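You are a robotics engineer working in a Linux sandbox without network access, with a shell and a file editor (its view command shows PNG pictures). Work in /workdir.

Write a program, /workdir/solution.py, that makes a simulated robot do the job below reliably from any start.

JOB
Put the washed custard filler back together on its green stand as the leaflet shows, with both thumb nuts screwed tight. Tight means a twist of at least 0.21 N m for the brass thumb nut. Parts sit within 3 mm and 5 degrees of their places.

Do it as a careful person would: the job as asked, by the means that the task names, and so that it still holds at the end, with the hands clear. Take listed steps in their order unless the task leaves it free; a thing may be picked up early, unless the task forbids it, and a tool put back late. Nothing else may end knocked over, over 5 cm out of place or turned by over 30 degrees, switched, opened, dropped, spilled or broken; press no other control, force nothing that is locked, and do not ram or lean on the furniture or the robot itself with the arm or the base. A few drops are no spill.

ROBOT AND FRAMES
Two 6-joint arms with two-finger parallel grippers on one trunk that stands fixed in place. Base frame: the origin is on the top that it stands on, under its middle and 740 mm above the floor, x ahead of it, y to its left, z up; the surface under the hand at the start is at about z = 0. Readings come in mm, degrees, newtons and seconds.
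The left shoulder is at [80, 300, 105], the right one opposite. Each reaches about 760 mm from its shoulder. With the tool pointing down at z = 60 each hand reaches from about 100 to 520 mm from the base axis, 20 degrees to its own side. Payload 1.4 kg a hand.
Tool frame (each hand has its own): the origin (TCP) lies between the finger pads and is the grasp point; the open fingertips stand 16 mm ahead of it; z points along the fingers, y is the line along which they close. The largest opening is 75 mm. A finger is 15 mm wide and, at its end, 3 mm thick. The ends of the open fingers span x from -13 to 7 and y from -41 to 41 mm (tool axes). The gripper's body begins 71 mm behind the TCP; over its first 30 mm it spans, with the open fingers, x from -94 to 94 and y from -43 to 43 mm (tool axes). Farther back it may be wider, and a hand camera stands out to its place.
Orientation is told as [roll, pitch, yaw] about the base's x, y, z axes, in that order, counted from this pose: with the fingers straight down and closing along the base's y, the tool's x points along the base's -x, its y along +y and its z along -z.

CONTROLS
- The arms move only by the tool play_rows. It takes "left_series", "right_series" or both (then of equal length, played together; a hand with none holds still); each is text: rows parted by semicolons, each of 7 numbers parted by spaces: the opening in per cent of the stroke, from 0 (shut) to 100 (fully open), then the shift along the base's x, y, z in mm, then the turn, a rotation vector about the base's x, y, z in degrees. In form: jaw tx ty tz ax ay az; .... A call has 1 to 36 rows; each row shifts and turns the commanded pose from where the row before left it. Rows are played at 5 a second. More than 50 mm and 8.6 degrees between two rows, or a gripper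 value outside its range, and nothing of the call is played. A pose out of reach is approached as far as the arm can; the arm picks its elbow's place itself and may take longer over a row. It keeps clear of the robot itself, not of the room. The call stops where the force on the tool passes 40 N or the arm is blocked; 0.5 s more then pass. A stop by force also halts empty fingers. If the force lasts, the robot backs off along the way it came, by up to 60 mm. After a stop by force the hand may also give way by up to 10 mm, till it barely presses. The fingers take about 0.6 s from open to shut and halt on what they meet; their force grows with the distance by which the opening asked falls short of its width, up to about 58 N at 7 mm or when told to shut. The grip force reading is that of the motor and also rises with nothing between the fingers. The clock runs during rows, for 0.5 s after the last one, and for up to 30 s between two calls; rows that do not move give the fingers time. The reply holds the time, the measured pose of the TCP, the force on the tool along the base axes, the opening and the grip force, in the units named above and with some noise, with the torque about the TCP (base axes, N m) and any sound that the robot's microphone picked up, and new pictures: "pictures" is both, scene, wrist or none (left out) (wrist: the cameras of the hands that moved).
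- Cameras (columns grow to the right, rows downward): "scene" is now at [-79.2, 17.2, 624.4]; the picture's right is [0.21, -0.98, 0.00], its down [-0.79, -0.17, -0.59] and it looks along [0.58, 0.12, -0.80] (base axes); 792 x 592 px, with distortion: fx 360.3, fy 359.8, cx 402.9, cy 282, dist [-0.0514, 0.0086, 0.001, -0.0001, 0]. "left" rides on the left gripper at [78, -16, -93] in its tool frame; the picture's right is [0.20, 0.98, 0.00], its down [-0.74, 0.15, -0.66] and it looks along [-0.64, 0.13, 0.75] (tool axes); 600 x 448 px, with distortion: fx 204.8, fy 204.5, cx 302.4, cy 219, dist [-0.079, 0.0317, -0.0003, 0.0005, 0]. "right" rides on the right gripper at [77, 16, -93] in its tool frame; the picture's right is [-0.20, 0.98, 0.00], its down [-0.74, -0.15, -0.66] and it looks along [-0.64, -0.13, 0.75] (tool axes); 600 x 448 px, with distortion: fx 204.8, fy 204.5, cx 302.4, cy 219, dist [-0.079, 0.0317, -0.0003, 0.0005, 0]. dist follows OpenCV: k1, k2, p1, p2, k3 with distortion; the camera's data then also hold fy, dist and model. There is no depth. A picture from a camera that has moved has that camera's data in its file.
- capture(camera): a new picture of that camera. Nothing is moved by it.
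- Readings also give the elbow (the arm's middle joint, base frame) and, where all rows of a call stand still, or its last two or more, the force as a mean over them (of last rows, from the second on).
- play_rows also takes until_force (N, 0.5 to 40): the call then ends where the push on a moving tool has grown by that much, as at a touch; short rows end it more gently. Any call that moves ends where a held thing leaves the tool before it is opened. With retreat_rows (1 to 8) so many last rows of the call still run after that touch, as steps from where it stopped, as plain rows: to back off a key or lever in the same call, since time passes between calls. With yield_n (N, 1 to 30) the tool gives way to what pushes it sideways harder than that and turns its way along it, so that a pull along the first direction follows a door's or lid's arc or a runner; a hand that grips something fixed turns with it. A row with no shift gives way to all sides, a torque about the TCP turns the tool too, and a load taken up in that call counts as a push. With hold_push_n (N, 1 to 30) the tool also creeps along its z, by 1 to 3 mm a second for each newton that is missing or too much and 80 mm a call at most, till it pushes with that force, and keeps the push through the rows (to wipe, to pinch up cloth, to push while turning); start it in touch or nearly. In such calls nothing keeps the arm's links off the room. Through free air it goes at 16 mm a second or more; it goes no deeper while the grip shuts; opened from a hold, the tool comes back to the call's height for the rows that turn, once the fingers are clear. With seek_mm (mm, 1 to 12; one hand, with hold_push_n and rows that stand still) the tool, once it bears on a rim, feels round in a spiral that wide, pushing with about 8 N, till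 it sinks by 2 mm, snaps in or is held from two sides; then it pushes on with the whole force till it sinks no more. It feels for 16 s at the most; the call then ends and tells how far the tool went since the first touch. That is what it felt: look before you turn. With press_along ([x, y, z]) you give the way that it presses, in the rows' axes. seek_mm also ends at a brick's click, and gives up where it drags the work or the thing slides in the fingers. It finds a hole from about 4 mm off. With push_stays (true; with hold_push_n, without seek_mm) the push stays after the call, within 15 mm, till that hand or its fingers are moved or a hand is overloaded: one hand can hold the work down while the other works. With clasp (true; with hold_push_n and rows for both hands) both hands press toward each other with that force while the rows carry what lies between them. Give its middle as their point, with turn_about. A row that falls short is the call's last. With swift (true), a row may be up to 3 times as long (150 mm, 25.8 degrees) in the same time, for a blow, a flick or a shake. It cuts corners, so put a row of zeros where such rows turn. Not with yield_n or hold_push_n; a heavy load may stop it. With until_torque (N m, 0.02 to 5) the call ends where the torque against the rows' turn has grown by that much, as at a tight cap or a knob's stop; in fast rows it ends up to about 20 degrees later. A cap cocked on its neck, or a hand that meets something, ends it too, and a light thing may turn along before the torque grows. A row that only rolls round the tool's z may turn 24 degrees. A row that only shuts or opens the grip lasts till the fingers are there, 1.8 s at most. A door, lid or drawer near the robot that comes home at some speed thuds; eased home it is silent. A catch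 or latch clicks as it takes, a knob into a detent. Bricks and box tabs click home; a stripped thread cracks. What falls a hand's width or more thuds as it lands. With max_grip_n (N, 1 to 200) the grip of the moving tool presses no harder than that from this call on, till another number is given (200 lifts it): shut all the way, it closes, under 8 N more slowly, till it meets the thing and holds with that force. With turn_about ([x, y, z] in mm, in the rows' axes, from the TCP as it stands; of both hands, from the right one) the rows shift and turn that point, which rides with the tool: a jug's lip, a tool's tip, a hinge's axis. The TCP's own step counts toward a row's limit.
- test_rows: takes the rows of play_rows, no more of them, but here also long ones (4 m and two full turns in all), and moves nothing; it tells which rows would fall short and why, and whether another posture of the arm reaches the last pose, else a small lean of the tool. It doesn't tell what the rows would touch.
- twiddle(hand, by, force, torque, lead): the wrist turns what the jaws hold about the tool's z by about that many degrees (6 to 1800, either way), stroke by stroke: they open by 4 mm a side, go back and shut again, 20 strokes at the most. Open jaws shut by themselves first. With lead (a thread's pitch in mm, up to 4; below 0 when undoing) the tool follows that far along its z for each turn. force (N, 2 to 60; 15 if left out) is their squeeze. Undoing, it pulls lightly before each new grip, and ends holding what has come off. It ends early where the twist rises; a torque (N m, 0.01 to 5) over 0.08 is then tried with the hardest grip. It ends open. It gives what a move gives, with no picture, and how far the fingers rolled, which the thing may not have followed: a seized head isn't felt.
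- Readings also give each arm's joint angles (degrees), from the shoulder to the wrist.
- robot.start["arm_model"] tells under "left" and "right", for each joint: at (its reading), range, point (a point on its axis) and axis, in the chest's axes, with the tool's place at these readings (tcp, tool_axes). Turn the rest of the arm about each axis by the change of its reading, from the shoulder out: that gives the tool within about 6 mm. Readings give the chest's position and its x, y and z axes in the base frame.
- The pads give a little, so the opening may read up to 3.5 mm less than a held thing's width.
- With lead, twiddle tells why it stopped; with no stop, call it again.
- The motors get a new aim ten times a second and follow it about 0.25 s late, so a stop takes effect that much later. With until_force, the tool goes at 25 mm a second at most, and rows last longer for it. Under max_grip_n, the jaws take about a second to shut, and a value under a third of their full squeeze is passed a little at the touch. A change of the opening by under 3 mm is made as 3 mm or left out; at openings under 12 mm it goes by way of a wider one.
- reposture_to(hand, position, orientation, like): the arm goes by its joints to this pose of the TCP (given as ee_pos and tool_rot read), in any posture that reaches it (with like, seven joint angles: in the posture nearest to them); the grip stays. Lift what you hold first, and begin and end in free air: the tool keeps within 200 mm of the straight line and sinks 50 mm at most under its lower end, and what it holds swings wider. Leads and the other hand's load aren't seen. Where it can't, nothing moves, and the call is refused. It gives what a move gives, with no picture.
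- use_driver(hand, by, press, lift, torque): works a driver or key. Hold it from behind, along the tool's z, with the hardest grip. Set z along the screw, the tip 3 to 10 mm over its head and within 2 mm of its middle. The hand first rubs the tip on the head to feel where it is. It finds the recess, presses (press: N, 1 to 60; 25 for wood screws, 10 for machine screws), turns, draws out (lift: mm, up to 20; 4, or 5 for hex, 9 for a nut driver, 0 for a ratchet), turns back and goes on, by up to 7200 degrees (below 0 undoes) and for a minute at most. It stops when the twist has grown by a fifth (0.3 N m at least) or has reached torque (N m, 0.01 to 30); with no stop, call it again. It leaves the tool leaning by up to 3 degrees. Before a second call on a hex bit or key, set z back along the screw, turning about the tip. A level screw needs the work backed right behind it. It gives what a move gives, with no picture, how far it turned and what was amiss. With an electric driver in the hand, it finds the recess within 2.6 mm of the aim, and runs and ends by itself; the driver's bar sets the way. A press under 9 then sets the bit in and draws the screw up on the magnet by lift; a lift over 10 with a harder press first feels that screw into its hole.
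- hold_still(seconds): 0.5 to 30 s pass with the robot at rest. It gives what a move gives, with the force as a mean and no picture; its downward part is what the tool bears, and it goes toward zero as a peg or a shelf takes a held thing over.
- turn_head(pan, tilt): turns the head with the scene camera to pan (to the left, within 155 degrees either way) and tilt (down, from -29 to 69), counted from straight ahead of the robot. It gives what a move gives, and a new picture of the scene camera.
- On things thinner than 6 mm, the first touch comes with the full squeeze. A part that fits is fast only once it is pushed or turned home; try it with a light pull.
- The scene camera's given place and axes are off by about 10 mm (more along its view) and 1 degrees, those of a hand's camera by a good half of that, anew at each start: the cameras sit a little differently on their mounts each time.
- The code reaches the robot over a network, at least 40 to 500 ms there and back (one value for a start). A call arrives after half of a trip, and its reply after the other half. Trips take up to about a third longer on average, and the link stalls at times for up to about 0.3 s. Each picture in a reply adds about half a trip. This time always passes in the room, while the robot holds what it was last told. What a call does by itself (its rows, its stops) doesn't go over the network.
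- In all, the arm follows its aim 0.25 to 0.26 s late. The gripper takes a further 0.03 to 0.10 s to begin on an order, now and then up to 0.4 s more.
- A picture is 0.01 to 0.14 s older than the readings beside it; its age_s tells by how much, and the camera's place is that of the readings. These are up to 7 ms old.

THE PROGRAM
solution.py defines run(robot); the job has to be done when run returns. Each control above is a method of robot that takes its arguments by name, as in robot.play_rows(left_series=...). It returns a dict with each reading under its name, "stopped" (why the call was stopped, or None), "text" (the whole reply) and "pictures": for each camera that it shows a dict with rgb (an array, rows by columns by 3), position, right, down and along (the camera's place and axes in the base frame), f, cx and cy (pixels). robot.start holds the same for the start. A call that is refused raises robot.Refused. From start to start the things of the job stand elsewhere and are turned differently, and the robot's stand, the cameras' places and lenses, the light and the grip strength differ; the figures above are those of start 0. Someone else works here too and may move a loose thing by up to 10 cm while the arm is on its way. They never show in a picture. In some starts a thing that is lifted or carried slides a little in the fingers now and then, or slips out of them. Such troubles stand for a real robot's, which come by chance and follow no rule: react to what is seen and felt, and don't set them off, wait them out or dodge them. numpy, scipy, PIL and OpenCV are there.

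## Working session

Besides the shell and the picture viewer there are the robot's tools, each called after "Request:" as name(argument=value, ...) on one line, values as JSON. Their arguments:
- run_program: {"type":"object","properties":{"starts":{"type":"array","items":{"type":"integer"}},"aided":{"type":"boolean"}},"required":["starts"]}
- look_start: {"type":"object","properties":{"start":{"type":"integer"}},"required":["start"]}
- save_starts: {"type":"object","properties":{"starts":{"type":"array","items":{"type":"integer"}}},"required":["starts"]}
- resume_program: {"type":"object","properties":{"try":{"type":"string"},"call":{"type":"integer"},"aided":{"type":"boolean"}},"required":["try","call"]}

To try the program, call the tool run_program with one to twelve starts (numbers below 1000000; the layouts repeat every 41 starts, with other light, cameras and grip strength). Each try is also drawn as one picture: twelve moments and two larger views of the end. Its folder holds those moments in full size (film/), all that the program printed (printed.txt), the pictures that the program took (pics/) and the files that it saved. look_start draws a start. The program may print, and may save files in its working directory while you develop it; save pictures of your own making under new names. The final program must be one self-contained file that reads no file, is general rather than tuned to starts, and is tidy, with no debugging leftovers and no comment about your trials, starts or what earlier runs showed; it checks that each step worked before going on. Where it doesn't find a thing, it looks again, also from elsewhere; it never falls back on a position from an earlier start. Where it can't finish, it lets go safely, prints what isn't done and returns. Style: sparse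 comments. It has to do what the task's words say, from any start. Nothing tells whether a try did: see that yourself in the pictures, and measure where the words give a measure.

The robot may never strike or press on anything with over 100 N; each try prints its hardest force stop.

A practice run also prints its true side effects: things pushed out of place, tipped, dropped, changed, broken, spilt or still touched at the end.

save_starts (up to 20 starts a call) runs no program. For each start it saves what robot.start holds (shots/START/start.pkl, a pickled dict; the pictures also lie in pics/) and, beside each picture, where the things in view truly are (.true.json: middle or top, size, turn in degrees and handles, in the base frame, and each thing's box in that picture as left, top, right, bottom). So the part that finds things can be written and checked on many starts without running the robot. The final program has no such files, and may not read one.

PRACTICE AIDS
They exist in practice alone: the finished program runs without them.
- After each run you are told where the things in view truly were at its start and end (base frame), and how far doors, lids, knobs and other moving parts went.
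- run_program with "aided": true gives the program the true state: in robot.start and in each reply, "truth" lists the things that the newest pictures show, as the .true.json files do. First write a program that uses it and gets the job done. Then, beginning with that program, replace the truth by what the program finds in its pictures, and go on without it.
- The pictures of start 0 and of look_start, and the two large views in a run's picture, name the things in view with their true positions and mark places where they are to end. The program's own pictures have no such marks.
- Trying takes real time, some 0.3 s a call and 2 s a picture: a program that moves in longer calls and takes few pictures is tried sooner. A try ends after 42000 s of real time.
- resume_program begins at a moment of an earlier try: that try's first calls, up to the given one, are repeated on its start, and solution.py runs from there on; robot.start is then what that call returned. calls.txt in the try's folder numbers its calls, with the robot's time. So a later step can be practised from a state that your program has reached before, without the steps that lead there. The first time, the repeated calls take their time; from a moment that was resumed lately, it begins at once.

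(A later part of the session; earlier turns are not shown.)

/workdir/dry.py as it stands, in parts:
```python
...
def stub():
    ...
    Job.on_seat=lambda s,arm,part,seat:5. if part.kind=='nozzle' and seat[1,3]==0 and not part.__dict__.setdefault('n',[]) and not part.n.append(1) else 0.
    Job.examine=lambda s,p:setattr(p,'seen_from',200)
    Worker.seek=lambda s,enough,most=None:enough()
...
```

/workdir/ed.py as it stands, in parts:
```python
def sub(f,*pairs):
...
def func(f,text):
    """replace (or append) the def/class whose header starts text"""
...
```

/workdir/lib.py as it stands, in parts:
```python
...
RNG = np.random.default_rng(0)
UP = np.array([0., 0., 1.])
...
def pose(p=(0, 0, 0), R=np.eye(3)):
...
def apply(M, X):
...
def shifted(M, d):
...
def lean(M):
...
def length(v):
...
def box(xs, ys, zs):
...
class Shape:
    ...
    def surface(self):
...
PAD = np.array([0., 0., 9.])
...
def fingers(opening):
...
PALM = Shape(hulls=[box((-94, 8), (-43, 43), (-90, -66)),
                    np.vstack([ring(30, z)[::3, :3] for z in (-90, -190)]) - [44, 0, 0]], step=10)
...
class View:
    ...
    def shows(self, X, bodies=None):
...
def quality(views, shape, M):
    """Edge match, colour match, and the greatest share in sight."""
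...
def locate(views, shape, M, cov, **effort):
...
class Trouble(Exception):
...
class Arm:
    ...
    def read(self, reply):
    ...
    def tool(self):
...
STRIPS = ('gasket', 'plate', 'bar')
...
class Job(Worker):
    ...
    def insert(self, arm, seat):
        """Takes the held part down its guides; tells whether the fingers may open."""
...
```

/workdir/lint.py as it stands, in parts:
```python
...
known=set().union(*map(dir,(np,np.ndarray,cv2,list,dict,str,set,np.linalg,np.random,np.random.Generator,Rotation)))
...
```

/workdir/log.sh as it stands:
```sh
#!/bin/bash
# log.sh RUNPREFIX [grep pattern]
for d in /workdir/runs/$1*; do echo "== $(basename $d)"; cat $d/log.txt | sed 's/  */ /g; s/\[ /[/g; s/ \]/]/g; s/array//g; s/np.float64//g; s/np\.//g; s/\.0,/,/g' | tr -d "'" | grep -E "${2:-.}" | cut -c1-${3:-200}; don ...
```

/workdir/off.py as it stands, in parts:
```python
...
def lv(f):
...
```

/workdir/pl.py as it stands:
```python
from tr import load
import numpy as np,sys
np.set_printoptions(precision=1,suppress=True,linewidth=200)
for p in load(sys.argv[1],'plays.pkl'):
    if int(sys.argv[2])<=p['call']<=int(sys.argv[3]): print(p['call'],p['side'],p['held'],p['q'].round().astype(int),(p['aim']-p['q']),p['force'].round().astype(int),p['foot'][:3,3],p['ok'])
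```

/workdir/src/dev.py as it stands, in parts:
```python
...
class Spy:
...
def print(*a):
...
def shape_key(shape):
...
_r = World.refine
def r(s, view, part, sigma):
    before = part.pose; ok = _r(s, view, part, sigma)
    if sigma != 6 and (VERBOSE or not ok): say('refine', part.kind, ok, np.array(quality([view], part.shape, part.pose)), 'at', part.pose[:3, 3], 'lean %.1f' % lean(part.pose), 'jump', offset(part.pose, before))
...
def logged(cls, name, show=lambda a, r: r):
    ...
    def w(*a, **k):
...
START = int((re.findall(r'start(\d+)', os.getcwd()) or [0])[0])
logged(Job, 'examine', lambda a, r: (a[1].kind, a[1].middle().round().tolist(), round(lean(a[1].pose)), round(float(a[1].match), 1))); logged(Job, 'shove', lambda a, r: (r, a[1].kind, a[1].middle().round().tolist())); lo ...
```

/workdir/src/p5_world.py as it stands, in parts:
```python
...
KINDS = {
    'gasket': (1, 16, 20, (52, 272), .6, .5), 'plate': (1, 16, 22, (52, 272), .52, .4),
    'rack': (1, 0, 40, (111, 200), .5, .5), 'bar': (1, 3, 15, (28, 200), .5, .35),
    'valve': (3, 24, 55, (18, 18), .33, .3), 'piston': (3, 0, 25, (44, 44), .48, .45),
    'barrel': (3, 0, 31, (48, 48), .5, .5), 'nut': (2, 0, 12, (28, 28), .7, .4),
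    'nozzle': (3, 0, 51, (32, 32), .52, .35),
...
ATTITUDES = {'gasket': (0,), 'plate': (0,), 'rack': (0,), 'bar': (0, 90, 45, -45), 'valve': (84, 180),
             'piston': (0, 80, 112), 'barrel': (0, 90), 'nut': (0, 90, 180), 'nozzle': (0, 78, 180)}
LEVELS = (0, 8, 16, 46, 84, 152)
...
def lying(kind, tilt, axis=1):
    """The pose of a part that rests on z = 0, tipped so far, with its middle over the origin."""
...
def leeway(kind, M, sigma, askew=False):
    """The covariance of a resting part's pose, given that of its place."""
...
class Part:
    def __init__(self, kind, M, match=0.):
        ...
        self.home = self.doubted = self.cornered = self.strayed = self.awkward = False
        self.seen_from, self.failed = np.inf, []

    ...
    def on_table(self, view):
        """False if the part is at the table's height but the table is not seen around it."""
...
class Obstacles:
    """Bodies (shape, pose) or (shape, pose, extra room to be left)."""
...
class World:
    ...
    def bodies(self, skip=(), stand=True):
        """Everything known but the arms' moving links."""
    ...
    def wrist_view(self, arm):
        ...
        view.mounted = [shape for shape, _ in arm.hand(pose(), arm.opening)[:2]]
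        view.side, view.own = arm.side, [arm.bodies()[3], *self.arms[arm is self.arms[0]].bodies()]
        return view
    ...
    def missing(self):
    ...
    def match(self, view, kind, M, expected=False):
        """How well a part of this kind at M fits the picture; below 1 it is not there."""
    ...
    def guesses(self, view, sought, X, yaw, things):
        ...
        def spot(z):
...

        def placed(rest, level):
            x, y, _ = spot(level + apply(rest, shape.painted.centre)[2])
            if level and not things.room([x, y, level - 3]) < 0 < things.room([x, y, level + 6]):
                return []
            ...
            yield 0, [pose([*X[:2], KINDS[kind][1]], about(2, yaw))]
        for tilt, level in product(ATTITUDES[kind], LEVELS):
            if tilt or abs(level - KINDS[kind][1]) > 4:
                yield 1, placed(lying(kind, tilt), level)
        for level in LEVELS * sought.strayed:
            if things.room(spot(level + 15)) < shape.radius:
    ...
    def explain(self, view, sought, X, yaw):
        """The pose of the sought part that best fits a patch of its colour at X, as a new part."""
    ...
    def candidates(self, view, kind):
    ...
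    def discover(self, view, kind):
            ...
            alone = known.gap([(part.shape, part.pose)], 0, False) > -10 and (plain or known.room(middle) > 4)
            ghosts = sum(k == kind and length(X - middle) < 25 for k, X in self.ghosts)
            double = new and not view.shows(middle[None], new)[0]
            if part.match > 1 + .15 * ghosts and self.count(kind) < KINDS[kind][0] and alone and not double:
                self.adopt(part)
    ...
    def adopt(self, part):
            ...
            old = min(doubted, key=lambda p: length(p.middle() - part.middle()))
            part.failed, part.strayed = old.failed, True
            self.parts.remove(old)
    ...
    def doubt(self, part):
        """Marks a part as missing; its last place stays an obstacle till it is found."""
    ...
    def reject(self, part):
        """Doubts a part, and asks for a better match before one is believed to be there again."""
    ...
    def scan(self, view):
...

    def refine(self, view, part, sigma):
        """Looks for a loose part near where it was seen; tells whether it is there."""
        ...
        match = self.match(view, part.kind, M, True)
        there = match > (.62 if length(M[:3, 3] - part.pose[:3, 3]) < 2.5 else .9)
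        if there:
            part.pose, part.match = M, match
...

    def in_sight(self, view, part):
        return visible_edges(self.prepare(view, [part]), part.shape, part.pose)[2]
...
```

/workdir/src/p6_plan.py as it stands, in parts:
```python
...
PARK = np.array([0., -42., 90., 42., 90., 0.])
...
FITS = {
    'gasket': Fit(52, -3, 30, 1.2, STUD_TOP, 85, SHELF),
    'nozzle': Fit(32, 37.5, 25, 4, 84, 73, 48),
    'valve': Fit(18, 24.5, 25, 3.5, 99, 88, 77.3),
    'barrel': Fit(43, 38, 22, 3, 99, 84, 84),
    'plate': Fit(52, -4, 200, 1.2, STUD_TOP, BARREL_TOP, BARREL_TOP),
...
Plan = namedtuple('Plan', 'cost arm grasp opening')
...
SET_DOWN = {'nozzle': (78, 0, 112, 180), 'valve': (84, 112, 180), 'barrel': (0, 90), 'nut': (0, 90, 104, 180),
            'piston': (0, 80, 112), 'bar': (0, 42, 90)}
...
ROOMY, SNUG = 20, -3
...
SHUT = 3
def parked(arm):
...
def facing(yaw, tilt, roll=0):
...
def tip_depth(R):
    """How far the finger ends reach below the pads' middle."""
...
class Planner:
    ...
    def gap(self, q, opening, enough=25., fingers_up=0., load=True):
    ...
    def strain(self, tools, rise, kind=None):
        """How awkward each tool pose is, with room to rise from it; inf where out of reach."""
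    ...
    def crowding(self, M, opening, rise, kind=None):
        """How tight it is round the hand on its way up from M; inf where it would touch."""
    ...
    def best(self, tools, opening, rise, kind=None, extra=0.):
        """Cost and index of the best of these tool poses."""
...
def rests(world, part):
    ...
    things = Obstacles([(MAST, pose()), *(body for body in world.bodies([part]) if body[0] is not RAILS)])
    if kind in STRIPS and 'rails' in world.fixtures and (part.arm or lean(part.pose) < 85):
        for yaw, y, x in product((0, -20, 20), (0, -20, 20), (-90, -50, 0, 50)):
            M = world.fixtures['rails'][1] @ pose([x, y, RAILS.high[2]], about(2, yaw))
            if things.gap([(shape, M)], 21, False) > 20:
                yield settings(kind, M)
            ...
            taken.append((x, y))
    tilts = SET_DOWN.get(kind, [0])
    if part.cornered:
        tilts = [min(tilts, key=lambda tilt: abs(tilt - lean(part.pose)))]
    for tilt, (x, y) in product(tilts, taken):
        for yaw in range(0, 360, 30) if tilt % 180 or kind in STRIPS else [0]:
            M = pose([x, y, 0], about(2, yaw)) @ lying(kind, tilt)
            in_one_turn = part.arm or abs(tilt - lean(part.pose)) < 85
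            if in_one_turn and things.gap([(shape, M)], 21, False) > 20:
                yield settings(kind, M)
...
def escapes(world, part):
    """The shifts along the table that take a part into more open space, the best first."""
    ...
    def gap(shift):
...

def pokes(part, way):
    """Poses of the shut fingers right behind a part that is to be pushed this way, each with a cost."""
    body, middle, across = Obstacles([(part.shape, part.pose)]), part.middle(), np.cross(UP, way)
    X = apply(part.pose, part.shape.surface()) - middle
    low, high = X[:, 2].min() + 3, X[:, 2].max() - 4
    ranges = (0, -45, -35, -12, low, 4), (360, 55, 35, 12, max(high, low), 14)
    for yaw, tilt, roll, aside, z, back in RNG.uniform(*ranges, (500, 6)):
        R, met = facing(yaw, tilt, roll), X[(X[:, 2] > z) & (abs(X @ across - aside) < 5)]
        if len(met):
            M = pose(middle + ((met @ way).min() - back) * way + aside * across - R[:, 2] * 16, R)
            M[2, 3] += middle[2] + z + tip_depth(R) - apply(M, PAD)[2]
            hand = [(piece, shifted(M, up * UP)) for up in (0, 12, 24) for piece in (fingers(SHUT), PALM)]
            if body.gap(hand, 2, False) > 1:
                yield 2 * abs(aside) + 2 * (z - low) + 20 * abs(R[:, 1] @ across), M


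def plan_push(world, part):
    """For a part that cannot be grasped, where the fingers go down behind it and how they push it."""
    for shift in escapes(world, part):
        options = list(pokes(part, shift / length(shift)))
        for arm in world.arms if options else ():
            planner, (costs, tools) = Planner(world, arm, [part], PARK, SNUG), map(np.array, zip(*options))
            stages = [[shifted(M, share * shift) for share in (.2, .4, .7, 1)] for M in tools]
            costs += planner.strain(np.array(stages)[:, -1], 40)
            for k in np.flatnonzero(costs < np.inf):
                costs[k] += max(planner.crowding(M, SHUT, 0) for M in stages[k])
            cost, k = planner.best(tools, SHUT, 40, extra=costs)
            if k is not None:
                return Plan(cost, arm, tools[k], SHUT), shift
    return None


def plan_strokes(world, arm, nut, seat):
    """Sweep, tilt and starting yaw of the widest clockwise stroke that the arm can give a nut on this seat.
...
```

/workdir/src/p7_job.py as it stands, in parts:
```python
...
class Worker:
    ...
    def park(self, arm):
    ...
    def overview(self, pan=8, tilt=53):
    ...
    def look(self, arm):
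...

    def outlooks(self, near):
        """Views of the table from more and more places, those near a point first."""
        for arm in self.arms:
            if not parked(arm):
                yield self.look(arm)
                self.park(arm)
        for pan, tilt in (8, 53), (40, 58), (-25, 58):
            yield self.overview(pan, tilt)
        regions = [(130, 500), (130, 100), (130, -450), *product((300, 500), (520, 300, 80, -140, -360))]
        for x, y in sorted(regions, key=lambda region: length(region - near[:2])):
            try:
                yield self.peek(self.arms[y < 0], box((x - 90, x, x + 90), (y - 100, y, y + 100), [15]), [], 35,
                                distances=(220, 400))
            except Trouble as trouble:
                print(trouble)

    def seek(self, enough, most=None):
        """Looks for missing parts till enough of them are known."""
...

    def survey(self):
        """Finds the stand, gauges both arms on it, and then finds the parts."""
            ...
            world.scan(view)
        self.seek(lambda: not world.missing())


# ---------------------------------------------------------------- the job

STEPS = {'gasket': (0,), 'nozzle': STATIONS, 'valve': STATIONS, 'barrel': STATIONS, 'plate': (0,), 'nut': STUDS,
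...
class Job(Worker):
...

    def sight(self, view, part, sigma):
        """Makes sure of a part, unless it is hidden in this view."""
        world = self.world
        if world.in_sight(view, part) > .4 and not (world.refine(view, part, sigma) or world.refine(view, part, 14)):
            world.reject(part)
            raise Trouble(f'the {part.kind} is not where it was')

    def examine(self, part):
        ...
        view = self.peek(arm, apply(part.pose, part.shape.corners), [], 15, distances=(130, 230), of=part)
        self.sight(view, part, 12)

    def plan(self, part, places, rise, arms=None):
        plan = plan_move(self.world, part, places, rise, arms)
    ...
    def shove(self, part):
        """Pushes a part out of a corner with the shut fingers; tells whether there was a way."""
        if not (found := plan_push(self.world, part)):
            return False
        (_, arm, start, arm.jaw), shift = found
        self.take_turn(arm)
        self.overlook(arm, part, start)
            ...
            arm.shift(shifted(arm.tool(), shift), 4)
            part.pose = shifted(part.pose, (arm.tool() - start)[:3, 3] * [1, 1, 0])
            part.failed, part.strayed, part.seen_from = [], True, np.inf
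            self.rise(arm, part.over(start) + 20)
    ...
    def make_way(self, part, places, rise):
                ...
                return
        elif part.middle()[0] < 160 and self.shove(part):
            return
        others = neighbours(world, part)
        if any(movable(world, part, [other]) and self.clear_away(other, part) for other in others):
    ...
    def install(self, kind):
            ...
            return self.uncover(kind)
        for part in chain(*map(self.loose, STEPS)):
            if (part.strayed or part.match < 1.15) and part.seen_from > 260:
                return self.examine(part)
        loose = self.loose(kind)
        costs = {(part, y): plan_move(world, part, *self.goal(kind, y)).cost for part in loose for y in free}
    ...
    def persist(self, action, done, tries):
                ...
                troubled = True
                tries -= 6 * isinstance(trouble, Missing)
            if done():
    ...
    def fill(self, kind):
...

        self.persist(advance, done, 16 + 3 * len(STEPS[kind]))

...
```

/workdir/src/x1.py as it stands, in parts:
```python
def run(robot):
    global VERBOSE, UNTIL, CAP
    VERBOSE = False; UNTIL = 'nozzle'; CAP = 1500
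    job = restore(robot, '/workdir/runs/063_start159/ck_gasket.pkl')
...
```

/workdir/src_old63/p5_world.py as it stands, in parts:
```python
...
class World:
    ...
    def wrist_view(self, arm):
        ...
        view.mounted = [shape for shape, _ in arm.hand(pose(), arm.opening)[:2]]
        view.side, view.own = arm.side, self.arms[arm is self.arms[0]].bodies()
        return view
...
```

```bash
cd /workdir && cat > /tmp/e.py <<'E'
from ed import *
sub('p5_world.py',"""        there = match > (.62 if length(M[:3, 3] - part.pose[:3, 3]) < 2.5 else .9)
""","""        twins = [p.pose for p in self.parts if p.kind == part.kind and p is not part and not p.doubted]
        there = match > max(least, .62 if length(M[:3, 3] - part.pose[:3, 3]) < 2.5 else .9)
        there &= all(length((M - N)[:3, 3]) > 10 for N in twins)
""","def refine(self, view, part, sigma):","def refine(self, view, part, sigma, least=0):")
sub('dev.py',"def r(s, view, part, sigma):\n    before = part.pose; ok = _r(s, view, part, sigma)","def r(s, view, part, sigma, *a):\n    before = part.pose; ok = _r(s, view, part, sigma, *a)")
func('p7_job.py','''
    def sight(self, view, part, sigma, least=0):
        """Makes sure of a part, unless it is hidden in this view."""
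        world = self.world
        if world.in_sight(view, part) > .4 and not any(world.refine(view, part, s, least) for s in (sigma, 14)):
            world.reject(part)
            raise Trouble(f'the {part.kind} is not where it was')
''')
func('p7_job.py','''
    def outlooks(self, near):
        """Views of the table from more and more places, those near a point first."""
        for arm in self.arms:
            if not parked(arm):
                yield self.look(arm)
                self.park(arm)
        for pan, tilt in (8, 53), (40, 58), (-25, 58):
            yield self.overview(pan, tilt)
        regions, earlier = [near[:2], near[:2], (130, -450), *product((130, 300, 500), (520, 300, 80, -140, -360))], []
        for x, y in sorted(regions, key=lambda region: length(region - near[:2])):
            try:
                yield self.peek(self.arms[int(y < 0)], box((x - 90, x, x + 90), (y - 100, y, y + 100), [15]), earlier,
                                35, distances=(220, 400))
            except Trouble as trouble:
                print(trouble)
''')
sub('p7_job.py',"self.sight(view, part, 12)","self.sight(view, part, 12, 1)",
"(130, -450), *product((130, 300, 500), (520, 300, 80, -140, -360))","*product((130, 300, 500), (520, 300, 80, -150, -380))",
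"""            world.reject(part)
            raise Trouble(f'no way to bring""","""            if part.match < 1.3:
                world.reject(part)
            raise Trouble(f'no way to bring""")
sub('p5_world.py',"""            ghosts = sum(k == kind and length(X - middle) < 25 for k, X in self.ghosts)
""","""            ghosts = sum(k == kind and length(X - middle) < 25 for k, X in self.ghosts)
            ghosts += kind == 'nozzle' and view.blurred and any(p.kind == kind for p in skip)
""")
func('p6_plan.py','''
def pokes(part, way):
    """Poses of the shut fingers right behind a part that is to be pushed this way, each with a cost."""
    body, middle, across = Obstacles([(part.shape, part.pose)]), part.middle(), np.cross(UP, way)
    X = (apply(part.pose, part.shape.surface()) - middle) @ np.transpose([way, across, UP])
    low, high = X.min(0) + 3, X.max(0) - 3
    ranges = (0, -45, -35, 4, *low[1:]), (360, 55, 35, 14, *np.maximum(low, high)[1:])
    for yaw, tilt, roll, back, aside, z in RNG.uniform(*ranges, (800, 6)):
        R, met = facing(yaw, tilt, roll), X[(X[:, 2] > z) & (abs(X[:, 1] - aside) < 5)]
        if len(met):
            M = pose(middle + (met[:, 0].min() - back) * way + aside * across - R[:, 2] * 16, R)
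            M[2, 3] += middle[2] + z + tip_depth(R) - apply(M, PAD)[2]
            hand = [(piece, shifted(M, up * UP)) for up in (0, 12, 24) for piece in (fingers(SHUT), PALM)]
            if body.gap(hand, 2, False) > 1:
                yield 3 * abs(aside) + 2 * (z - low[2]) + 20 * abs(R[:, 1] @ across), M
''')
E
./py /tmp/e.py; sed -i 's/CAP = 1500/CAP = 1200/' src/x1.py; python build.py dev.py x1.py && python lint.py | tail -1
```

```text
long lines 0
```

```bash
cd /workdir && cat > /tmp/e.py <<'E'
from ed import *
func('p6_plan.py','''
def plan_push(world, part):
    """For a part that cannot be grasped, where the fingers go down behind it and the shift that pushes it."""
    found = Plan(np.inf, None, None, None), None
    for rank, shift in enumerate(escapes(world, part)):
        options = list(pokes(part, shift / length(shift))) if 30 + 4 * rank < found[0].cost else []
        for arm in world.arms * bool(options):
            planner, (costs, tools) = Planner(world, arm, [part], PARK, SNUG), map(np.array, zip(*options))
            stages = np.array([[shifted(M, share * shift) for share in (.2, .4, .7, 1)] for M in tools])
            costs += 4 * rank + planner.strain(stages[:, -1], 40)
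            for k in np.flatnonzero(costs < found[0].cost):
                costs[k] += max(planner.crowding(M, SHUT, 0) for M in stages[k])
            cost, k = planner.best(tools, SHUT, 40, extra=np.where(costs < found[0].cost, costs, np.inf))
            if cost < found[0].cost:
                found = Plan(cost, arm, tools[k], SHUT), shift
    return found
''')
sub('p7_job.py',"""        if not (found := plan_push(self.world, part)):
            return False
        (_, arm, start, arm.jaw), shift = found
""","""        plan, shift = plan_push(self.world, part)
        if not plan.arm:
            return False
        _, arm, start, arm.jaw = plan
""")
E
./py /tmp/e.py; python build.py dev.py x1.py && python lint.py | tail -1;  python t7.py 1016,1126,1152,1163,2049,2072,2081,2210 0
```

```text
long lines 0
1016 L26 valve [307 141   8] lean 84 rel [ -4 192] PUSH left [60. -0.  0.] 26s
1126 L9 valve [283 140   8] lean 84 rel [-32 190] PUSH right [  3. -20.   0.] 21s
1152 L34 valve [312 374   8] lean 84 rel [-30 156] PUSH left [-80.  -0.   0.] 3sTraceback (most recent call last):
  File "/workdir/t7.py", line 61, in <module>
    s,job,p=c;r=verdict(job,p,len(sys.argv)>3);C[r.split()[0]]+=1
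                ~~~~~~~^^^^^^^^^^^^^^^^^^^^^^^
  File "/workdir/t7.py", line 44, in verdict
    if r: return 'PUSH %s %s %.0fs'%(r[0].arm.name,r[1].round(),time.time()-t)
                                     ^^^^^^^^^^^^^
AttributeError: 'NoneType' object has no attribute 'name'
```

```bash
cd /workdir && sed -i "s/    if r: return 'PUSH/    if r[0].arm: return 'PUSH/" t7.py
```

```text
(no output)
```

Request:
resume_program(try="063_start159", call=87, aided=true)

```text
start 159: the program ran to its end; ended at 1268 s after 308 calls; force stops 0; side effects: none; picture: runs/065_start159/film.png
truly, at the start (base frame, mm): custard filler stand middle [372.0, 118.0, 84.0], turned -88.0 degrees; white nozzle middle [148.0, 194.0, 26.0], turned 87.0 degrees; white nozzle middle [418.0, 470.0, 26.0], turned -175.0 degrees; white nozzle middle [247.0, 429.0, 26.0], turned 10.0 degrees; blue gasket middle [305.0, -210.0, 18.0], turned -90.0 degrees; red valve middle [295.0, 470.0, 42.0], turned -90.0 degrees; red valve middle [295.0, 400.0, 42.0], turned -90.0 degrees; red valve middle [295.0, 330.0, 42.0], turned -90.0 degrees; amber barrel middle [472.0, 574.0, 31.0], turned -146.0 degrees; amber barrel middle [151.0, 297.0, 31.0], turned -30.0 degrees; amber barrel middle [482.0, 185.0, 31.0], turned 71.0 degrees; clamp plate middle [395.0, -210.0, 19.0], turned -90.0 degrees; wooden push bar middle [534.0, -212.0, 9.0], turned 89.0 degrees; black piston middle [494.0, 270.0, 44.0], turned 160.0 degrees; black piston middle [423.0, 331.0, 44.0], turned 178.0 degrees; black piston middle [267.0, -7.0, 44.0], turned -1.0 degrees
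truly, at the end (base frame, mm): custard filler stand middle [372.0, 118.0, 84.0], turned -88.0 degrees; white nozzle middle [120.0, 330.0, 13.0], turned -119.0 degrees; white nozzle middle [369.0, 194.0, 74.0], turned 118.0 degrees; white nozzle middle [371.0, 118.0, 74.0], turned -17.0 degrees; blue gasket middle [371.0, 118.0, 82.0], turned -88.0 degrees; red valve middle [295.0, 470.0, 42.0], turned -90.0 degrees; red valve middle [295.0, 400.0, 42.0], turned -90.0 degrees; red valve middle [295.0, 330.0, 42.0], turned -90.0 degrees; amber barrel middle [472.0, 574.0, 31.0], turned -146.0 degrees; amber barrel middle [178.0, -70.0, 31.0], turned 120.0 degrees; amber barrel middle [482.0, 185.0, 31.0], turned 71.0 degrees; clamp plate middle [395.0, -210.0, 19.0], turned -90.0 degrees; wooden push bar middle [534.0, -212.0, 9.0], turned 89.0 degrees; black piston middle [494.0, 270.0, 44.0], turned 160.0 degrees; black piston middle [423.0, 331.0, 44.0], turned 178.0 degrees; black piston middle [267.0, -7.0, 44.0], turned -1.0 degrees
43 the barrel is not where it was | 56 the nozzle is not where it was | 59 the nozzle is not where it was | 87 the nozzle is not where it was | 105 the nozzle is not where it was | 121 the left arm was stopped: stopped in row 11 (left hand): the arm was b | 268 the nozzle is not where it was | 306 the nozzle is not where it was | 345 the nozzle is not where it was | 348 Giving up: too many tries have failed | 349 Not done: 1 x nozzle not in place, 3 x valve not in place, 3 x barrel  cpu 463 wall 1160 rss 163
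```

```bash
cd /workdir && ./log.sh 065 '^\[' 150 | grep -v -E "refine|scan|gauge| q |not where|enter|lower|on_seat" | head -50; python tr.py 065 nozzle 100 400 | head -30
```

```text
== 065_start159
[43 298s p25] doubt (barrel, [496, 595, 32.0], reject)
[47 306s p27] adopt barrel [150. 295. 31.] lean 0 match 1.42
[48 316s p28] examine (barrel, [150, 293, 31.0], 1, 1.5)
[49 324s p29] examine (piston, [493, 263, 42.0], 0, 1.5)
[56 332s p30] doubt (nozzle, [145, 188, 27.0], reject)
[58 334s p31] adopt nozzle [418. 126. 40.] lean 149 match 1.13
[59 346s p32] doubt (nozzle, [418, 126, -22.0], reject)
[78 457s p42] pick (nozzle, left, [416, 466, -1.0], 10)
[86 489s p45] adopt nozzle [451. -212. 14.] lean 79 match 1.22
[87 500s p46] doubt (nozzle, [451, -212, 14.0], reject)
[103 641s p59] adopt nozzle [281. 145. 10.] lean 84 match 1.17
[105 662s p60] doubt (nozzle, [281, 145, 10.0], reject)
[113 717s p66] adopt nozzle [125. 246. 32.] lean 36 match 1.16
[114 732s p67] examine (nozzle, [109, 265, 32.0], 36, 1.1)
[121 765s p70] !! play_rows stopped in row 11 (left hand): the arm was blocked (hand on something outside); the commanded pose is now the measured one
[121 765s p70] >> the left arm was stopped: stopped in row 11 (left hand): the arm was blocked (hand on something outside); the commanded pose is now 
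[123 768s p70] shove (False, nozzle, [112, 269, 32.0])
[124 768s p70] shove (False, nozzle, [112, 269, 32.0])
[135 824s p72] pick (barrel, left, [149, 293, -0.0], -12)
[147 857s p75] put_down None
[147 857s p75] relay (barrel, True, [175, -75, 31.0], 0)
[150 871s p76] examine (barrel, [178, -74, 31.0], 0, 1.3)
[165 871s p76] shove (False, nozzle, [119, 275, 31.0])
[203 957s p79] shove (True, nozzle, [107, 237, 29.0])
[205 960s p80] examine (nozzle, [105, 273, 21.0], 79, 1.4)
[223 1007s p83] shove (True, nozzle, [97, 251, 21.0])
[225 1014s p84] examine (nozzle, [120, 268, 21.0], 79, 1.8)
[267 1067s p87] shove (True, nozzle, [183, 345, 21.0])
[268 1070s p88] doubt (nozzle, [183, 345, 21.0], reject)
[272 1085s p90] adopt nozzle [117. 269. 12.] lean 78 match 1.51
[273 1098s p91] examine (nozzle, [117, 267, 15.0], 76, 1.9)
[304 1147s p94] shove (True, nozzle, [175, 372, 15.0])
[306 1152s p95] doubt (nozzle, [175, 372, 15.0], reject)
[310 1170s p97] adopt nozzle [116. 269. 14.] lean 78 match 1.55
[311 1184s p98] examine (nozzle, [117, 269, 14.0], 78, 1.4)
[342 1237s p101] shove (True, nozzle, [155, 383, 15.0])
[345 1248s p102] doubt (nozzle, [155, 383, 15.0], reject)
[347 1251s p103] adopt nozzle [119. 329. 14.] lean 78 match 1.66
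[348 1262s p104] examine (nozzle, [119, 327, 14.0], 78, 1.5)
[348 1262s p104] >> Giving up: too many tries have failed
[349 1268s p104] >> Not done: 1 x nozzle not in place, 3 x valve not in place, 3 x barrel not in place, 1 x plate not in place, 2 x nut not in place, 
200 p79 nozzle [108, 280, 13] rel -258 171 yaw -179 tilt 78
222 p83 nozzle [117, 269, 16] rel -250 160 yaw 161 tilt 90
223 p83 nozzle [118, 273, 13] rel -248 164 yaw 148 tilt 77
303 p94 nozzle [118, 274, 13] rel -248 165 yaw 149 tilt 78
341 p101 nozzle [120, 330, 13] rel -244 221 yaw -119 tilt 78
```

```bash
cd /workdir && python pl.py 065 114 124 | cut -c1-130; python tr.py 065 barrel 100 150 | head -4; R=runs/065_start159/o; ls $R | grep -E "^0(6[6-9]|7[0-9])" | tr '\n' ' '; python mont.py /tmp/m.png 3 0.55 $R/031_scan.jpg $R/066_scan.jpg $R/067_nozzle.jpg $R/070_nozzle.jpg $R/091_nozzle.jpg $R/094_nozzle.jpg
```

```text
114 1 None [ 71 -14 116  78 110  26] [ 0.6  0.1 -0.5  0.2  0.7 -0.4] [ 0  2 -1] [-215.2   59.2  117.8] True
116 1 None [ 25   2 117  84  96  26] [-0.2  0.7  0.6  0.7 -0.4 -0.3] [0 0 0] [-185.4  130.9   91.8] True
118 1 None [ 24 -10 128  85  96  25] [-0.6 -1.   0.8 -0.1  0.  -0.7] [ 1 -2  0] [-231.1  155.2   92.8] True
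119 1 None [ 25  -6 129  83  97  26] [ 0.6  0.6  0.4 -0.4  0.7  0.8] [1 2 1] [-232.3  158.2   81.6] True
120 1 None [ 25  -5 129  83  97  26] [ 0.4  0.5  0.7 -0.6  0.7  0.7] [0 1 0] [-230.5  156.3   81.8] True
121 1 None [ 21  10 131  77  95  24] [ 0. -0.  0. -0.  0.  0.] [ 0 -1  1] [-231.   158.7   49.1] False
122 1 None [ 21  10 131  77  95  24] [-0.   0.1 -0.1  0.4 -0.   0. ] [ 1 -1 -1] [-231.2  158.9   49.2] True
123 1 None [ 20  -9 130  83  94  22] [-0.4 -0.3 -1.2  1.6 -0.8 -0.4] [ 0 -2 -2] [-231.9  159.5   83. ] True
121 p70 barrel [151, 297, 31] rel -215 187 yaw -30 tilt 0
135 p72 barrel [153, 297, 70] rel -213 187 yaw -30 tilt 1
137 p72 barrel [247, 63, 106] rel -127 -51 yaw 151 tilt 4
138 p72 barrel [182, -66, 69] rel -196 -177 yaw 119 tilt 2
066_scan.jpg 066_stand.jpg 067_nozzle.jpg 067_stand.jpg 070_nozzle.jpg 071_barrel.jpg 071_stand.jpg 072_barrel.jpg 072_stand.jpg 074_held.jpg 076_barrel.jpg 076_stand.jpg 079_nozzle.jpg 079_stand.jpg 
```

View /tmp/m.png

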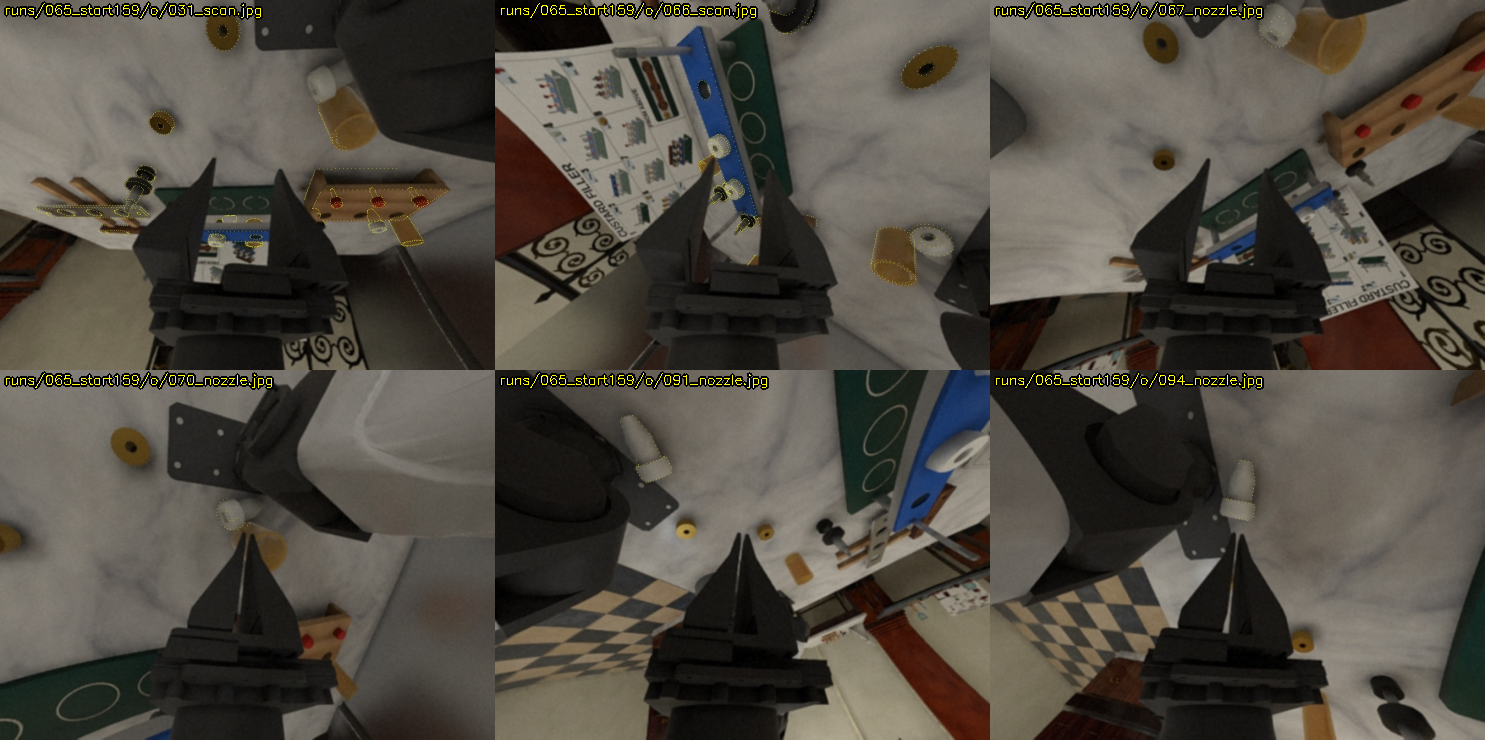

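```bash
cd /workdir && cat > /tmp/e.py <<'E'
from ed import *
f='src/p7_job.py'
s=open(f).read()
a=s.index('    def sight(');b=s.index('    def plan(self')
s=s[:a]+'''    def sight(self, view, part, sigma):
        if not self.world.bears_out(view, part, sigma):
            raise Trouble(f'the {part.kind} is not where it was')

'''+s[b:]
a=s.index('    def outlooks(');b=s.index('    def survey(self')
s=s[:a]+'''    def outlooks(self, near):
        """Views of the table from more and more places, those near a point first."""
        for arm in self.arms:
            if not parked(arm):
                yield self.look(arm)
        for pan, tilt in (8, 53), (40, 58), (-25, 58):
            for arm in self.arms:
                self.park(arm)
            yield self.overview(pan, tilt)
        regions, earlier = [near[:2], near[:2], *product((130, 300, 500), (520, 300, 80, -150, -380))], []
        for x, y in sorted(regions, key=lambda region: length(region - near[:2])):
            points = box((x - 90, x, x + 90), (y - 100, y, y + 100), [15])
            try:
                yield self.peek(self.arms[int(y < 0)], points, earlier, 35, distances=(220, 400))
            except Trouble as trouble:
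                print(trouble)

    def examine(self, part):
        """Takes a close look at a part; if it is not there, it counts as missing from its former place."""
        part.seen_from = 260
        arm = max(self.arms, key=lambda option: option.side * part.pose[1, 3] + 100 * (not parked(option)))
        view = self.peek(arm, apply(part.pose, part.shape.corners), [], 15, distances=(130, 230), of=part)
        if not self.world.bears_out(view, part, 12, 1):
            part.pose = part.former

    def confirm(self):
        """Examines the parts that have strayed or that matched only weakly."""
        for part in self.world.parts:
            if part.kind in FITS and part.loose() and (part.strayed or part.match < 1.15) and part.seen_from > 260:
                self.examine(part)

    def seek(self, enough, most=None):
        """Looks for missing parts till enough of them are known."""
        world = self.world
        self.confirm()
        if not enough():
            near = [part.middle() for part in world.parts if part.doubted] or [np.array([200, 500])]
            for view in islice(self.outlooks(near[-1]), most):
                world.scan(view)
                self.confirm()
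                if enough():
                    break
            else:
                world.ghosts *= bool(most)
        world.unsettled = False
        return enough()

'''+s[b:]
open(f,'w').write(s)
sub(f,'''        for part in chain(*map(self.loose, STEPS)):
            if (part.strayed or part.match < 1.15) and part.seen_from > 260:
                return self.examine(part)
''','','''        elif part.middle()[0] < 160 and self.shove(part):
            return
''','',"16 + 3 * len(STEPS[kind])","24 + 4 * len(STEPS[kind])",
"tries -= 6 * isinstance","tries -= 10 * isinstance",
"""            part.pose = shifted(part.pose, (arm.tool() - start)[:3, 3] * [1, 1, 0])
""","""            part.former, part.pose = part.pose, shifted(part.pose, (arm.tool() - start)[:3, 3] * [1, 1, 0])
""",
"        self.seek(lambda: not world.missing())\n","""        try:
            self.seek(lambda: not world.missing())
        except Trouble as trouble:
            print(trouble)
""")
sub('p5_world.py',"""    def in_sight(self""","""    def bears_out(self, view, part, sigma, least=0):
        \"\"\"Makes sure of a part, unless it is hidden in this view; rejects it if it is not there.\"\"\"
        if self.in_sight(view, part) > .4 and not any(self.refine(view, part, s, least) for s in (sigma, 14)):
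            self.reject(part)
        return not part.doubted

    def in_sight(self""","part.failed, part.strayed = old.failed, True","part.failed, part.former, part.strayed = old.failed, old.pose, True",
"self.seen_from, self.failed = np.inf, []","self.seen_from, self.failed, self.former = np.inf, [], M")
sub('p6_plan.py',"low, high = X.min(0) + 3, X.max(0) - 3","low, high = X.min(0) + [0, 6, 3], X.max(0) - [0, 6, 3]")
sub('dev.py',"logged(Job, 'examine'","logged(Worker, 'examine'")
sub('dry.py',"Job.examine=lambda s,p:setattr(p,'seen_from',200)","Worker.examine=lambda s,p:setattr(p,'seen_from',200)")
E
./py /tmp/e.py; python build.py dev.py x1.py && python lint.py | tail -3 | cut -c1-200; cat > /tmp/a.py <<'E'
from off import *
import off
off.VERBOSE=False
job=at('063_start159','gasket');w=job.world
p=[p for p in w.parts if p.kind=='nozzle' and p.pose[0,3]<200][0];w.doubt(p)
b=[p for p in w.parts if p.kind=='barrel' and p.pose[1,3]>590][0];b.pose=pose([150,293,0])
w.prepare=lambda v,*a,**k:v
T=pickle.load(open('/workdir/runs/064_start159/v/100_nozzle.pkl','rb'))['M']
for n in ('031_scan','066_scan','067_nozzle','070_nozzle'):
    v=lv('/workdir/runs/065_start159/v/%s.pkl'%n)
    M=locate([v],p.shape,T,leeway('nozzle',T,3))
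    print(n,'true fit',np.array(quality([v],p.shape,M)),'%.2f'%w.match(v,'nozzle',M),Part('nozzle',M).on_table(v),[(shape_key(b[0]),round(1-v.shows(apply(M,p.shape.corners),[b]).mean(),2)) for b in v.bodies if not v.shows(apply(M,p.shape.corners),[b]).all()][:4])
E
./py /tmp/a.py | cut -c1-200
```

```text
attrs never set ['cost', 'simplices', 'width', 'OPEN', 'start', 'SLACK', 'search', 'STIFFNESS', 'Refused', 'turn_head', 'DRIFT', 'STAND', 'entry', 'play_rows', 'test_rows', 'SAG', 'FRICTION', 'catch',
attrs never read ['force']
long lines 0
031_scan true fit [0.65 0.55 0.17] 0.45 True [('LINKS[0]', np.float64(0.81)), ('PEDESTAL', np.float64(0.38))]
066_scan true fit [0.78 0.36 0.88] 1.63 True [('PEDESTAL', np.float64(0.26))]
067_nozzle true fit [0.64 0.62 0.51] 1.30 True [('LINKS[0]', np.float64(0.4)), ('fingers(75)', np.float64(0.3)), ('PALM', np.float64(0.3)), ('camera(-1)', np.float64(0.3))]
070_nozzle true fit [0.69 0.83 0.72] 1.50 True [('LINKS[0]', np.float64(0.46)), ('PEDESTAL', np.float64(0.37))]
```

```bash
cd /workdir && grep -n -A2 "'nozzle'" src/p2_shapes.py | cut -c1-170; grep -n "painted" src/p*.py | cut -c1-190; sed -n '/^def search/,/^def fit/p' src/p3_vision.py | head -30
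```

```text
131:    'nozzle': lathe([(6, 0), (11.5, 16), (11.5, 36), (16, 36), (16, 48), (14.3, 51)],
132-                    [(6, 0), (16, 36), (14.3, 51)], colour='white',
133-                    marks=[ring(14.3, 51), *[ring(5.9, 51)] * 3, *[ring(3.7, 0)] * 4]),
src/p2_shapes.py:46:    def __init__(self, cones=(), hulls=(), edges=(), colour=None, painted=None, marks=(), clear=False, step=8):
src/p2_shapes.py:50:        self.colour, self.painted, self.clear = colour, painted or self, clear
src/p2_shapes.py:141:                    colour='black', painted=lathe(PISTON_HEAD)),
src/p2_shapes.py:145:                     [STAND.edges, SHAPES['plate'].edges + np.r_[BARREL_TOP * UP, 0, 0, 0]], 'green', STAND.painted)
src/p3_vision.py:135:    eye, P = apply(inverse(M), view.pose[:3, 3]), shape.painted.probes
src/p3_vision.py:136:    inside = shape.painted.hides(2 * P - eye, eye)
src/p3_vision.py:138:    if shape.painted is not shape:
src/p5_world.py:244:            x, y, _ = spot(level + apply(rest, shape.painted.centre)[2])
def search(views, shape, M, cov, count=400, rounds=4):
    """The best matching pose near M, by narrowing rounds of random tries."""
    start, loose = M, np.linalg.inv(cov)
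    scale = max(view.focal[0] / length(view.pose[:3, 3] - M[:3, 3]) for view in views)
    for _ in range(rounds):
        blurred = scale * (np.sqrt(np.trace(cov[:3, :3])) + np.radians(np.sqrt(cov[5, 5])) * shape.radius / 2) / 5
        sigma = min((.5, 1, 2, 4), key=lambda s: abs(np.log(s / blurred)))
        nudges = RNG.multivariate_normal(np.zeros(6), cov, count)
        nudges[0] = 0
        away = nudges + offset(M, start)
        score = -.002 * (away @ loose * away).sum(1)
        rated = [rate(view, shape, M, nudges, sigma) for view in views]
        total = sum(share for _, _, share in rated) + 1e-6
        score += sum((edge + .6 * colour) * share for edge, colour, share in rated) / total
        best = nudges[np.argsort(-score)[:max(6, count // 40)]]
        M, cov = nudge(M, (best[0] + best.mean(0)) / 2), np.cov(best.T) + cov / 12
    return M


def fit(views, shape, M, prior, cov, reaches=(4, 3, 2, 2)):
```

```bash
cd /workdir && cat > /tmp/e.py <<'E'
from ed import *
sub('p5_world.py',"view.side, view.own = arm.side, [arm.bodies()[3], *self.arms[arm is self.arms[0]].bodies()]","view.side, view.own = arm.side, self.arms[arm is self.arms[0]].bodies()",
"""        def placed(rest, level):
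            x, y, _ = spot(level + apply(rest, shape.painted.centre)[2])
""","""        def placed(rest, level, point=shape.centre):
            rest = shifted(rest, apply(rest, point) * [-1, -1, 0])
            x, y, _ = spot(level + apply(rest, point)[2])
""","""        for tilt, level in product(ATTITUDES[kind], LEVELS):
            if tilt or abs(level - KINDS[kind][1]) > 4:
                yield 1, placed(lying(kind, tilt), level)
""","""        heads = {'nozzle': [45 * UP], 'piston': [shape.painted.centre]}.get(kind, [])
        for tilt, level, point in product(ATTITUDES[kind], LEVELS, [shape.centre, *heads]):
            if tilt or abs(level - KINDS[kind][1]) > 4:
                yield 1, placed(lying(kind, tilt), level, point)
""")
E
./py /tmp/e.py; cat > /tmp/a.py <<'E'
from off import *
import off
off.VERBOSE=False
job=at('063_start159','gasket');w=job.world
p=[p for p in w.parts if p.kind=='nozzle' and p.pose[0,3]<200][0];w.doubt(p)
b=[p for p in w.parts if p.kind=='barrel' and p.pose[1,3]>590][0];b.pose=pose([150,293,0])
w.prepare=lambda v,*a,**k:v
for n in ('031_scan','033_scan','066_scan','067_nozzle','070_nozzle'):
    v=lv('/workdir/runs/065_start159/v/%s.pkl'%n);t=time.time()
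    if not v.blurred: v.bodies=v.bodies[1:]
    v.own=v.bodies[:12 if v.blurred else 6]
    C=w.candidates(v,'nozzle') if 'scan' in n else [w.explain(v,p,apply(v.d['M'],p.shape.centre),0)]
    print(n,[(*c.middle().round().astype(int).tolist(),round(lean(c.pose)),round(float(c.match),2)) for c in C if c.match>.9],'%.0fs'%(time.time()-t))
E
./py /tmp/a.py | cut -c1-200
```

```text
031_scan [(420, 125, 39, 149, 1.22), (114, 279, 14, 78, 1.17)] 9s
033_scan [(369, 96, 92, 87, 1.17)] 9s
066_scan [(359, 109, 101, 136, 1.32), (571, -65, 12, 82, 0.94), (113, 278, 14, 77, 1.64), (353, 178, 104, 133, 1.1)] 14s
067_nozzle [(112, 276, 20, 80, 1.52)] 2s
070_nozzle [(111, 280, 14, 78, 1.55)] 1s
```

```bash
cd /workdir && (C="1 2" ALL=1 ONLY=bar python dry.py 19 22 23 & C="1 2" ONLY="nozzle" python dry.py 9 1 8 27; wait)
```

```text
9 c1  2s
9 c2 FAIL bar 4s
19 c1 bar>r[150,0,0] bar:L q70(35/0) 8s
19 c2 bar>r[150,0,0] bar:L q71(35/0) 7s
1 c1 !no way to bring the nozzle bar>r[255,-360,16] !a nozzle is not to be found*3 FAIL nozzle 59s
1 c2 !no way to bring the nozzle bar>r[255,-360,16] !a nozzle is not to be found*3 FAIL nozzle 60s
8 c1 FAIL bar 4s
22 c1 bar>l[225,50,0] bar:L q84(-24/58) 118s
8 c2 FAIL bar 5s
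27 c1 FAIL bar 5s
27 c2 FAIL bar 5s
22 c2 bar>l[225,50,0] bar:L q84(-24/30) 111s
23 c1 bar>r[225,0,0] bar:L q56(45/30) 95s
23 c2 bar>r[225,0,0] bar:L q55(45/30) 99s
```

```bash
cd /workdir && cat > /tmp/e.py <<'E'
from ed import *
sub('p6_plan.py',"""    if kind in STRIPS and 'rails' in world.fixtures and (part.arm or lean(part.pose) < 85):""","""    most = 180 if part.arm else 85
    tilts = [tilt for tilt in SET_DOWN.get(kind, [0]) if abs(tilt - lean(part.pose)) <= most]
    if kind == 'bar' and lean(part.pose) > 30 and not part.arm:
        tilts = SET_DOWN[kind][1:]
    elif part.cornered:
        tilts = sorted(tilts, key=lambda tilt: abs(tilt - lean(part.pose)))[:1]
    if kind in STRIPS and 'rails' in world.fixtures and 0 in tilts:""","""    tilts = SET_DOWN.get(kind, [0])
    if part.cornered:
        tilts = [min(tilts, key=lambda tilt: abs(tilt - lean(part.pose)))]
""","","""            in_one_turn = part.arm or abs(tilt - lean(part.pose)) < 85
            if in_one_turn and things""","""            if things""",
"""    most = 180 if part.arm else 85
    tilts = [tilt for tilt in SET_DOWN.get(kind, [0]) if abs(tilt - lean(part.pose)) <= most]
""","""    tilts = [tilt for tilt in SET_DOWN.get(kind, [0]) if part.arm or abs(tilt - lean(part.pose)) < 85]
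""")
E
./py /tmp/e.py; (C="1" ALL=1 ONLY=bar python dry.py 19 22 23 & python why.py 1:nozzle | cut -c1-200; wait); ./log.sh 055_start1 'nozzle|relay' 120 | grep -v " q " | head -12
```

```text
1:nozzle [277. 525.  13.] lean 78 near []
   left 23
      (-30, 'wrist', 'WALL', '70', 16, 8, [-45, 34, 85, 69, 91, -5])
      (-30, 'wrist', 'WALL', '120', 31, 37, [-57, -3, 140, 5, 65, -7])
      (-30, 'palm', 'WALL', '90', 42, 34, [-38, 15, 111, 42, 105, 1])
      (-30, 'palm', 'WALL', '90', 38, 29, [-53, 18, 107, 47, 73, -14])
19 c1 bar>r[150,0,0] bar:L q70(35/0) 8s
22 c1 bar>l[225,50,0] bar:L q84(-24/58) 5s
23 c1 bar>r[225,0,0] bar:L q56(45/30) 6s
== 055_start1
[3 11s p1] scan head [gasket, plate, rack, bar, valve, piston, barrel, nut, nozzle] -> [nozzle] 6.4s
[17 86s p12] scan head [gasket, plate, rack, bar, valve, piston, barrel, nut, nozzle] -> [nozzle] 6.4s
[17 86s p12] scan hand [nozzle] -> [] 1.3s
[17 86s p12] parts [(gasket, 252, -366, 16, 1.5), (plate, 343, -366, 15, 1.3), (rack, 273, 244, 0, 1.6), (bar, 421, -215
[53 215s p30] pick (nozzle, right, [110, 44, 0.0], 10)
[56 226s p31] enter (nozzle, ([-0.2, -0.1, 0.]))
[60 231s p32] on_seat (nozzle, -76, 0.8)
[61 238s p33] refine nozzle False [0.1 0.46 0.9] at [284.55 -228.85 0.66] lean 0.3 jump [0. 0. 0. 0. 0. 0.]
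[61 238s p33] refine nozzle False [0.1 0.46 0.9] at [284.55 -228.85 0.66] lean 0.3 jump [0. 0. 0. 0. 0. 0.]
[61 238s p33] >> the nozzle is not where it was
[64 248s p34] adopt nozzle [279. 522. 13.] lean 77 match 1.51
```

```bash
cd /workdir && cat > /tmp/a.py <<'E'
from off import *
from tr import load
import glob
R=[]
for d in sorted(glob.glob('/workdir/runs/0[56]*')):
    run=os.path.basename(d)
    if not os.path.exists(d+'/ck_ready.pkl') or not os.path.exists(d+'/plays.pkl') or run<'054': continue
    try: job=at(run,'ready')
    except Exception as e: continue
    rack=[p for p in job.world.parts if p.kind=='rack']
    if not rack: continue
    rk=rack[0].middle();dy=round((rk[1]-345)/50)*50;dx=round((rk[0]-275)/50)*50;best=(0,)
    f=open(d+'/plays.pkl','rb')
    while 1:
        try:p=pickle.load(f)
        except EOFError:break
        if p['side']!=1 or p['q'][0]>-10: continue
        a=job.arms[0];a.q=p['q'];a.aim=p['aim']
        for n,(s,M) in zip('fingers palm camera upper fore wrist'.split(),a.bodies(None,40)):
            X=apply(M,s.corners);X=X[X[:,1].argmax()]-[dx,dy,0]
            best=max(best,(int(X[1]),int(X[0]),int(X[2]),n,p['call'],bool(p['ok']),p['force'].round().astype(int).tolist()))
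    R.append((best,run,int(rk[1]-dy)))
for r in sorted(R)[::-1][:12]: print(r)
E
./py /tmp/a.py; python - <<'E'
import sys;sys.path.insert(0,'/workdir')
from tab import things
R=[]
for s in range(41):
    T=things(s);v=[t for t in T if 'plate' in t['name']][0];dy=round((v['centre'][1]+260)/50)*50;dx=round((v['centre'][0]-345)/50)*50
    R+=[(int(t['centre'][1]-dy),int(t['centre'][0]-dx),s,t['name'].split()[-1],int(t['tilt'])) for t in T]
print(sorted(R)[::-1][:14])
E
```

```text
((645, 421, 224, 'palm', 186, True, [0, 0, 1]), '055_start36', 348)
((621, 230, 111, 'fingers', 214, True, [0, 0, 1]), '055_start27', 351)
((620, 173, 167, 'camera', 51, True, [0, 0, -2]), '062_start157', 354)
((619, 227, 213, 'camera', 67, True, [-1, -1, 1]), '054_start1', 346)
((618, 231, 273, 'camera', 82, True, [2, 0, 1]), '055_start1', 343)
((611, 398, 208, 'palm', 189, True, [-1, -2, 0]), '063_start145', 347)
((608, 419, 206, 'palm', 170, True, [0, 0, 0]), '054_start36', 351)
((599, 299, 187, 'fingers', 102, True, [0, -1, 1]), '063_start127', 352)
((599, 267, 199, 'palm', 156, True, [0, 0, 2]), '063_start133', 349)
((597, 250, 195, 'palm', 164, True, [0, 0, 1]), '055_start10', 356)
((596, 418, 274, 'wrist', 144, True, [3, 2, 2]), '062_start153', 350)
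((595, 359, 237, 'wrist', 88, True, [-2, -3, 0]), '062_start158', 354)
[(625, 277, 1, 'nozzle', 78), (550, 251, 37, 'barrel', 0), (541, 392, 30, 'barrel', 0), (534, 363, 35, 'nozzle', 0), (534, 307, 22, 'barrel', 0), (534, 271, 6, 'nozzle', 0), (533, 276, 27, 'barrel', 0), (532, 202, 24, 'barrel', 0), (530, 300, 10, 'barrel', 0), (530, 254, 4, 'nozzle', 0), (525, 315, 38, 'barrel', 0), (524, 464, 19, 'nozzle', 0), (524, 422, 36, 'barrel', 0), (524, 332, 29, 'nozzle', 0)]
```

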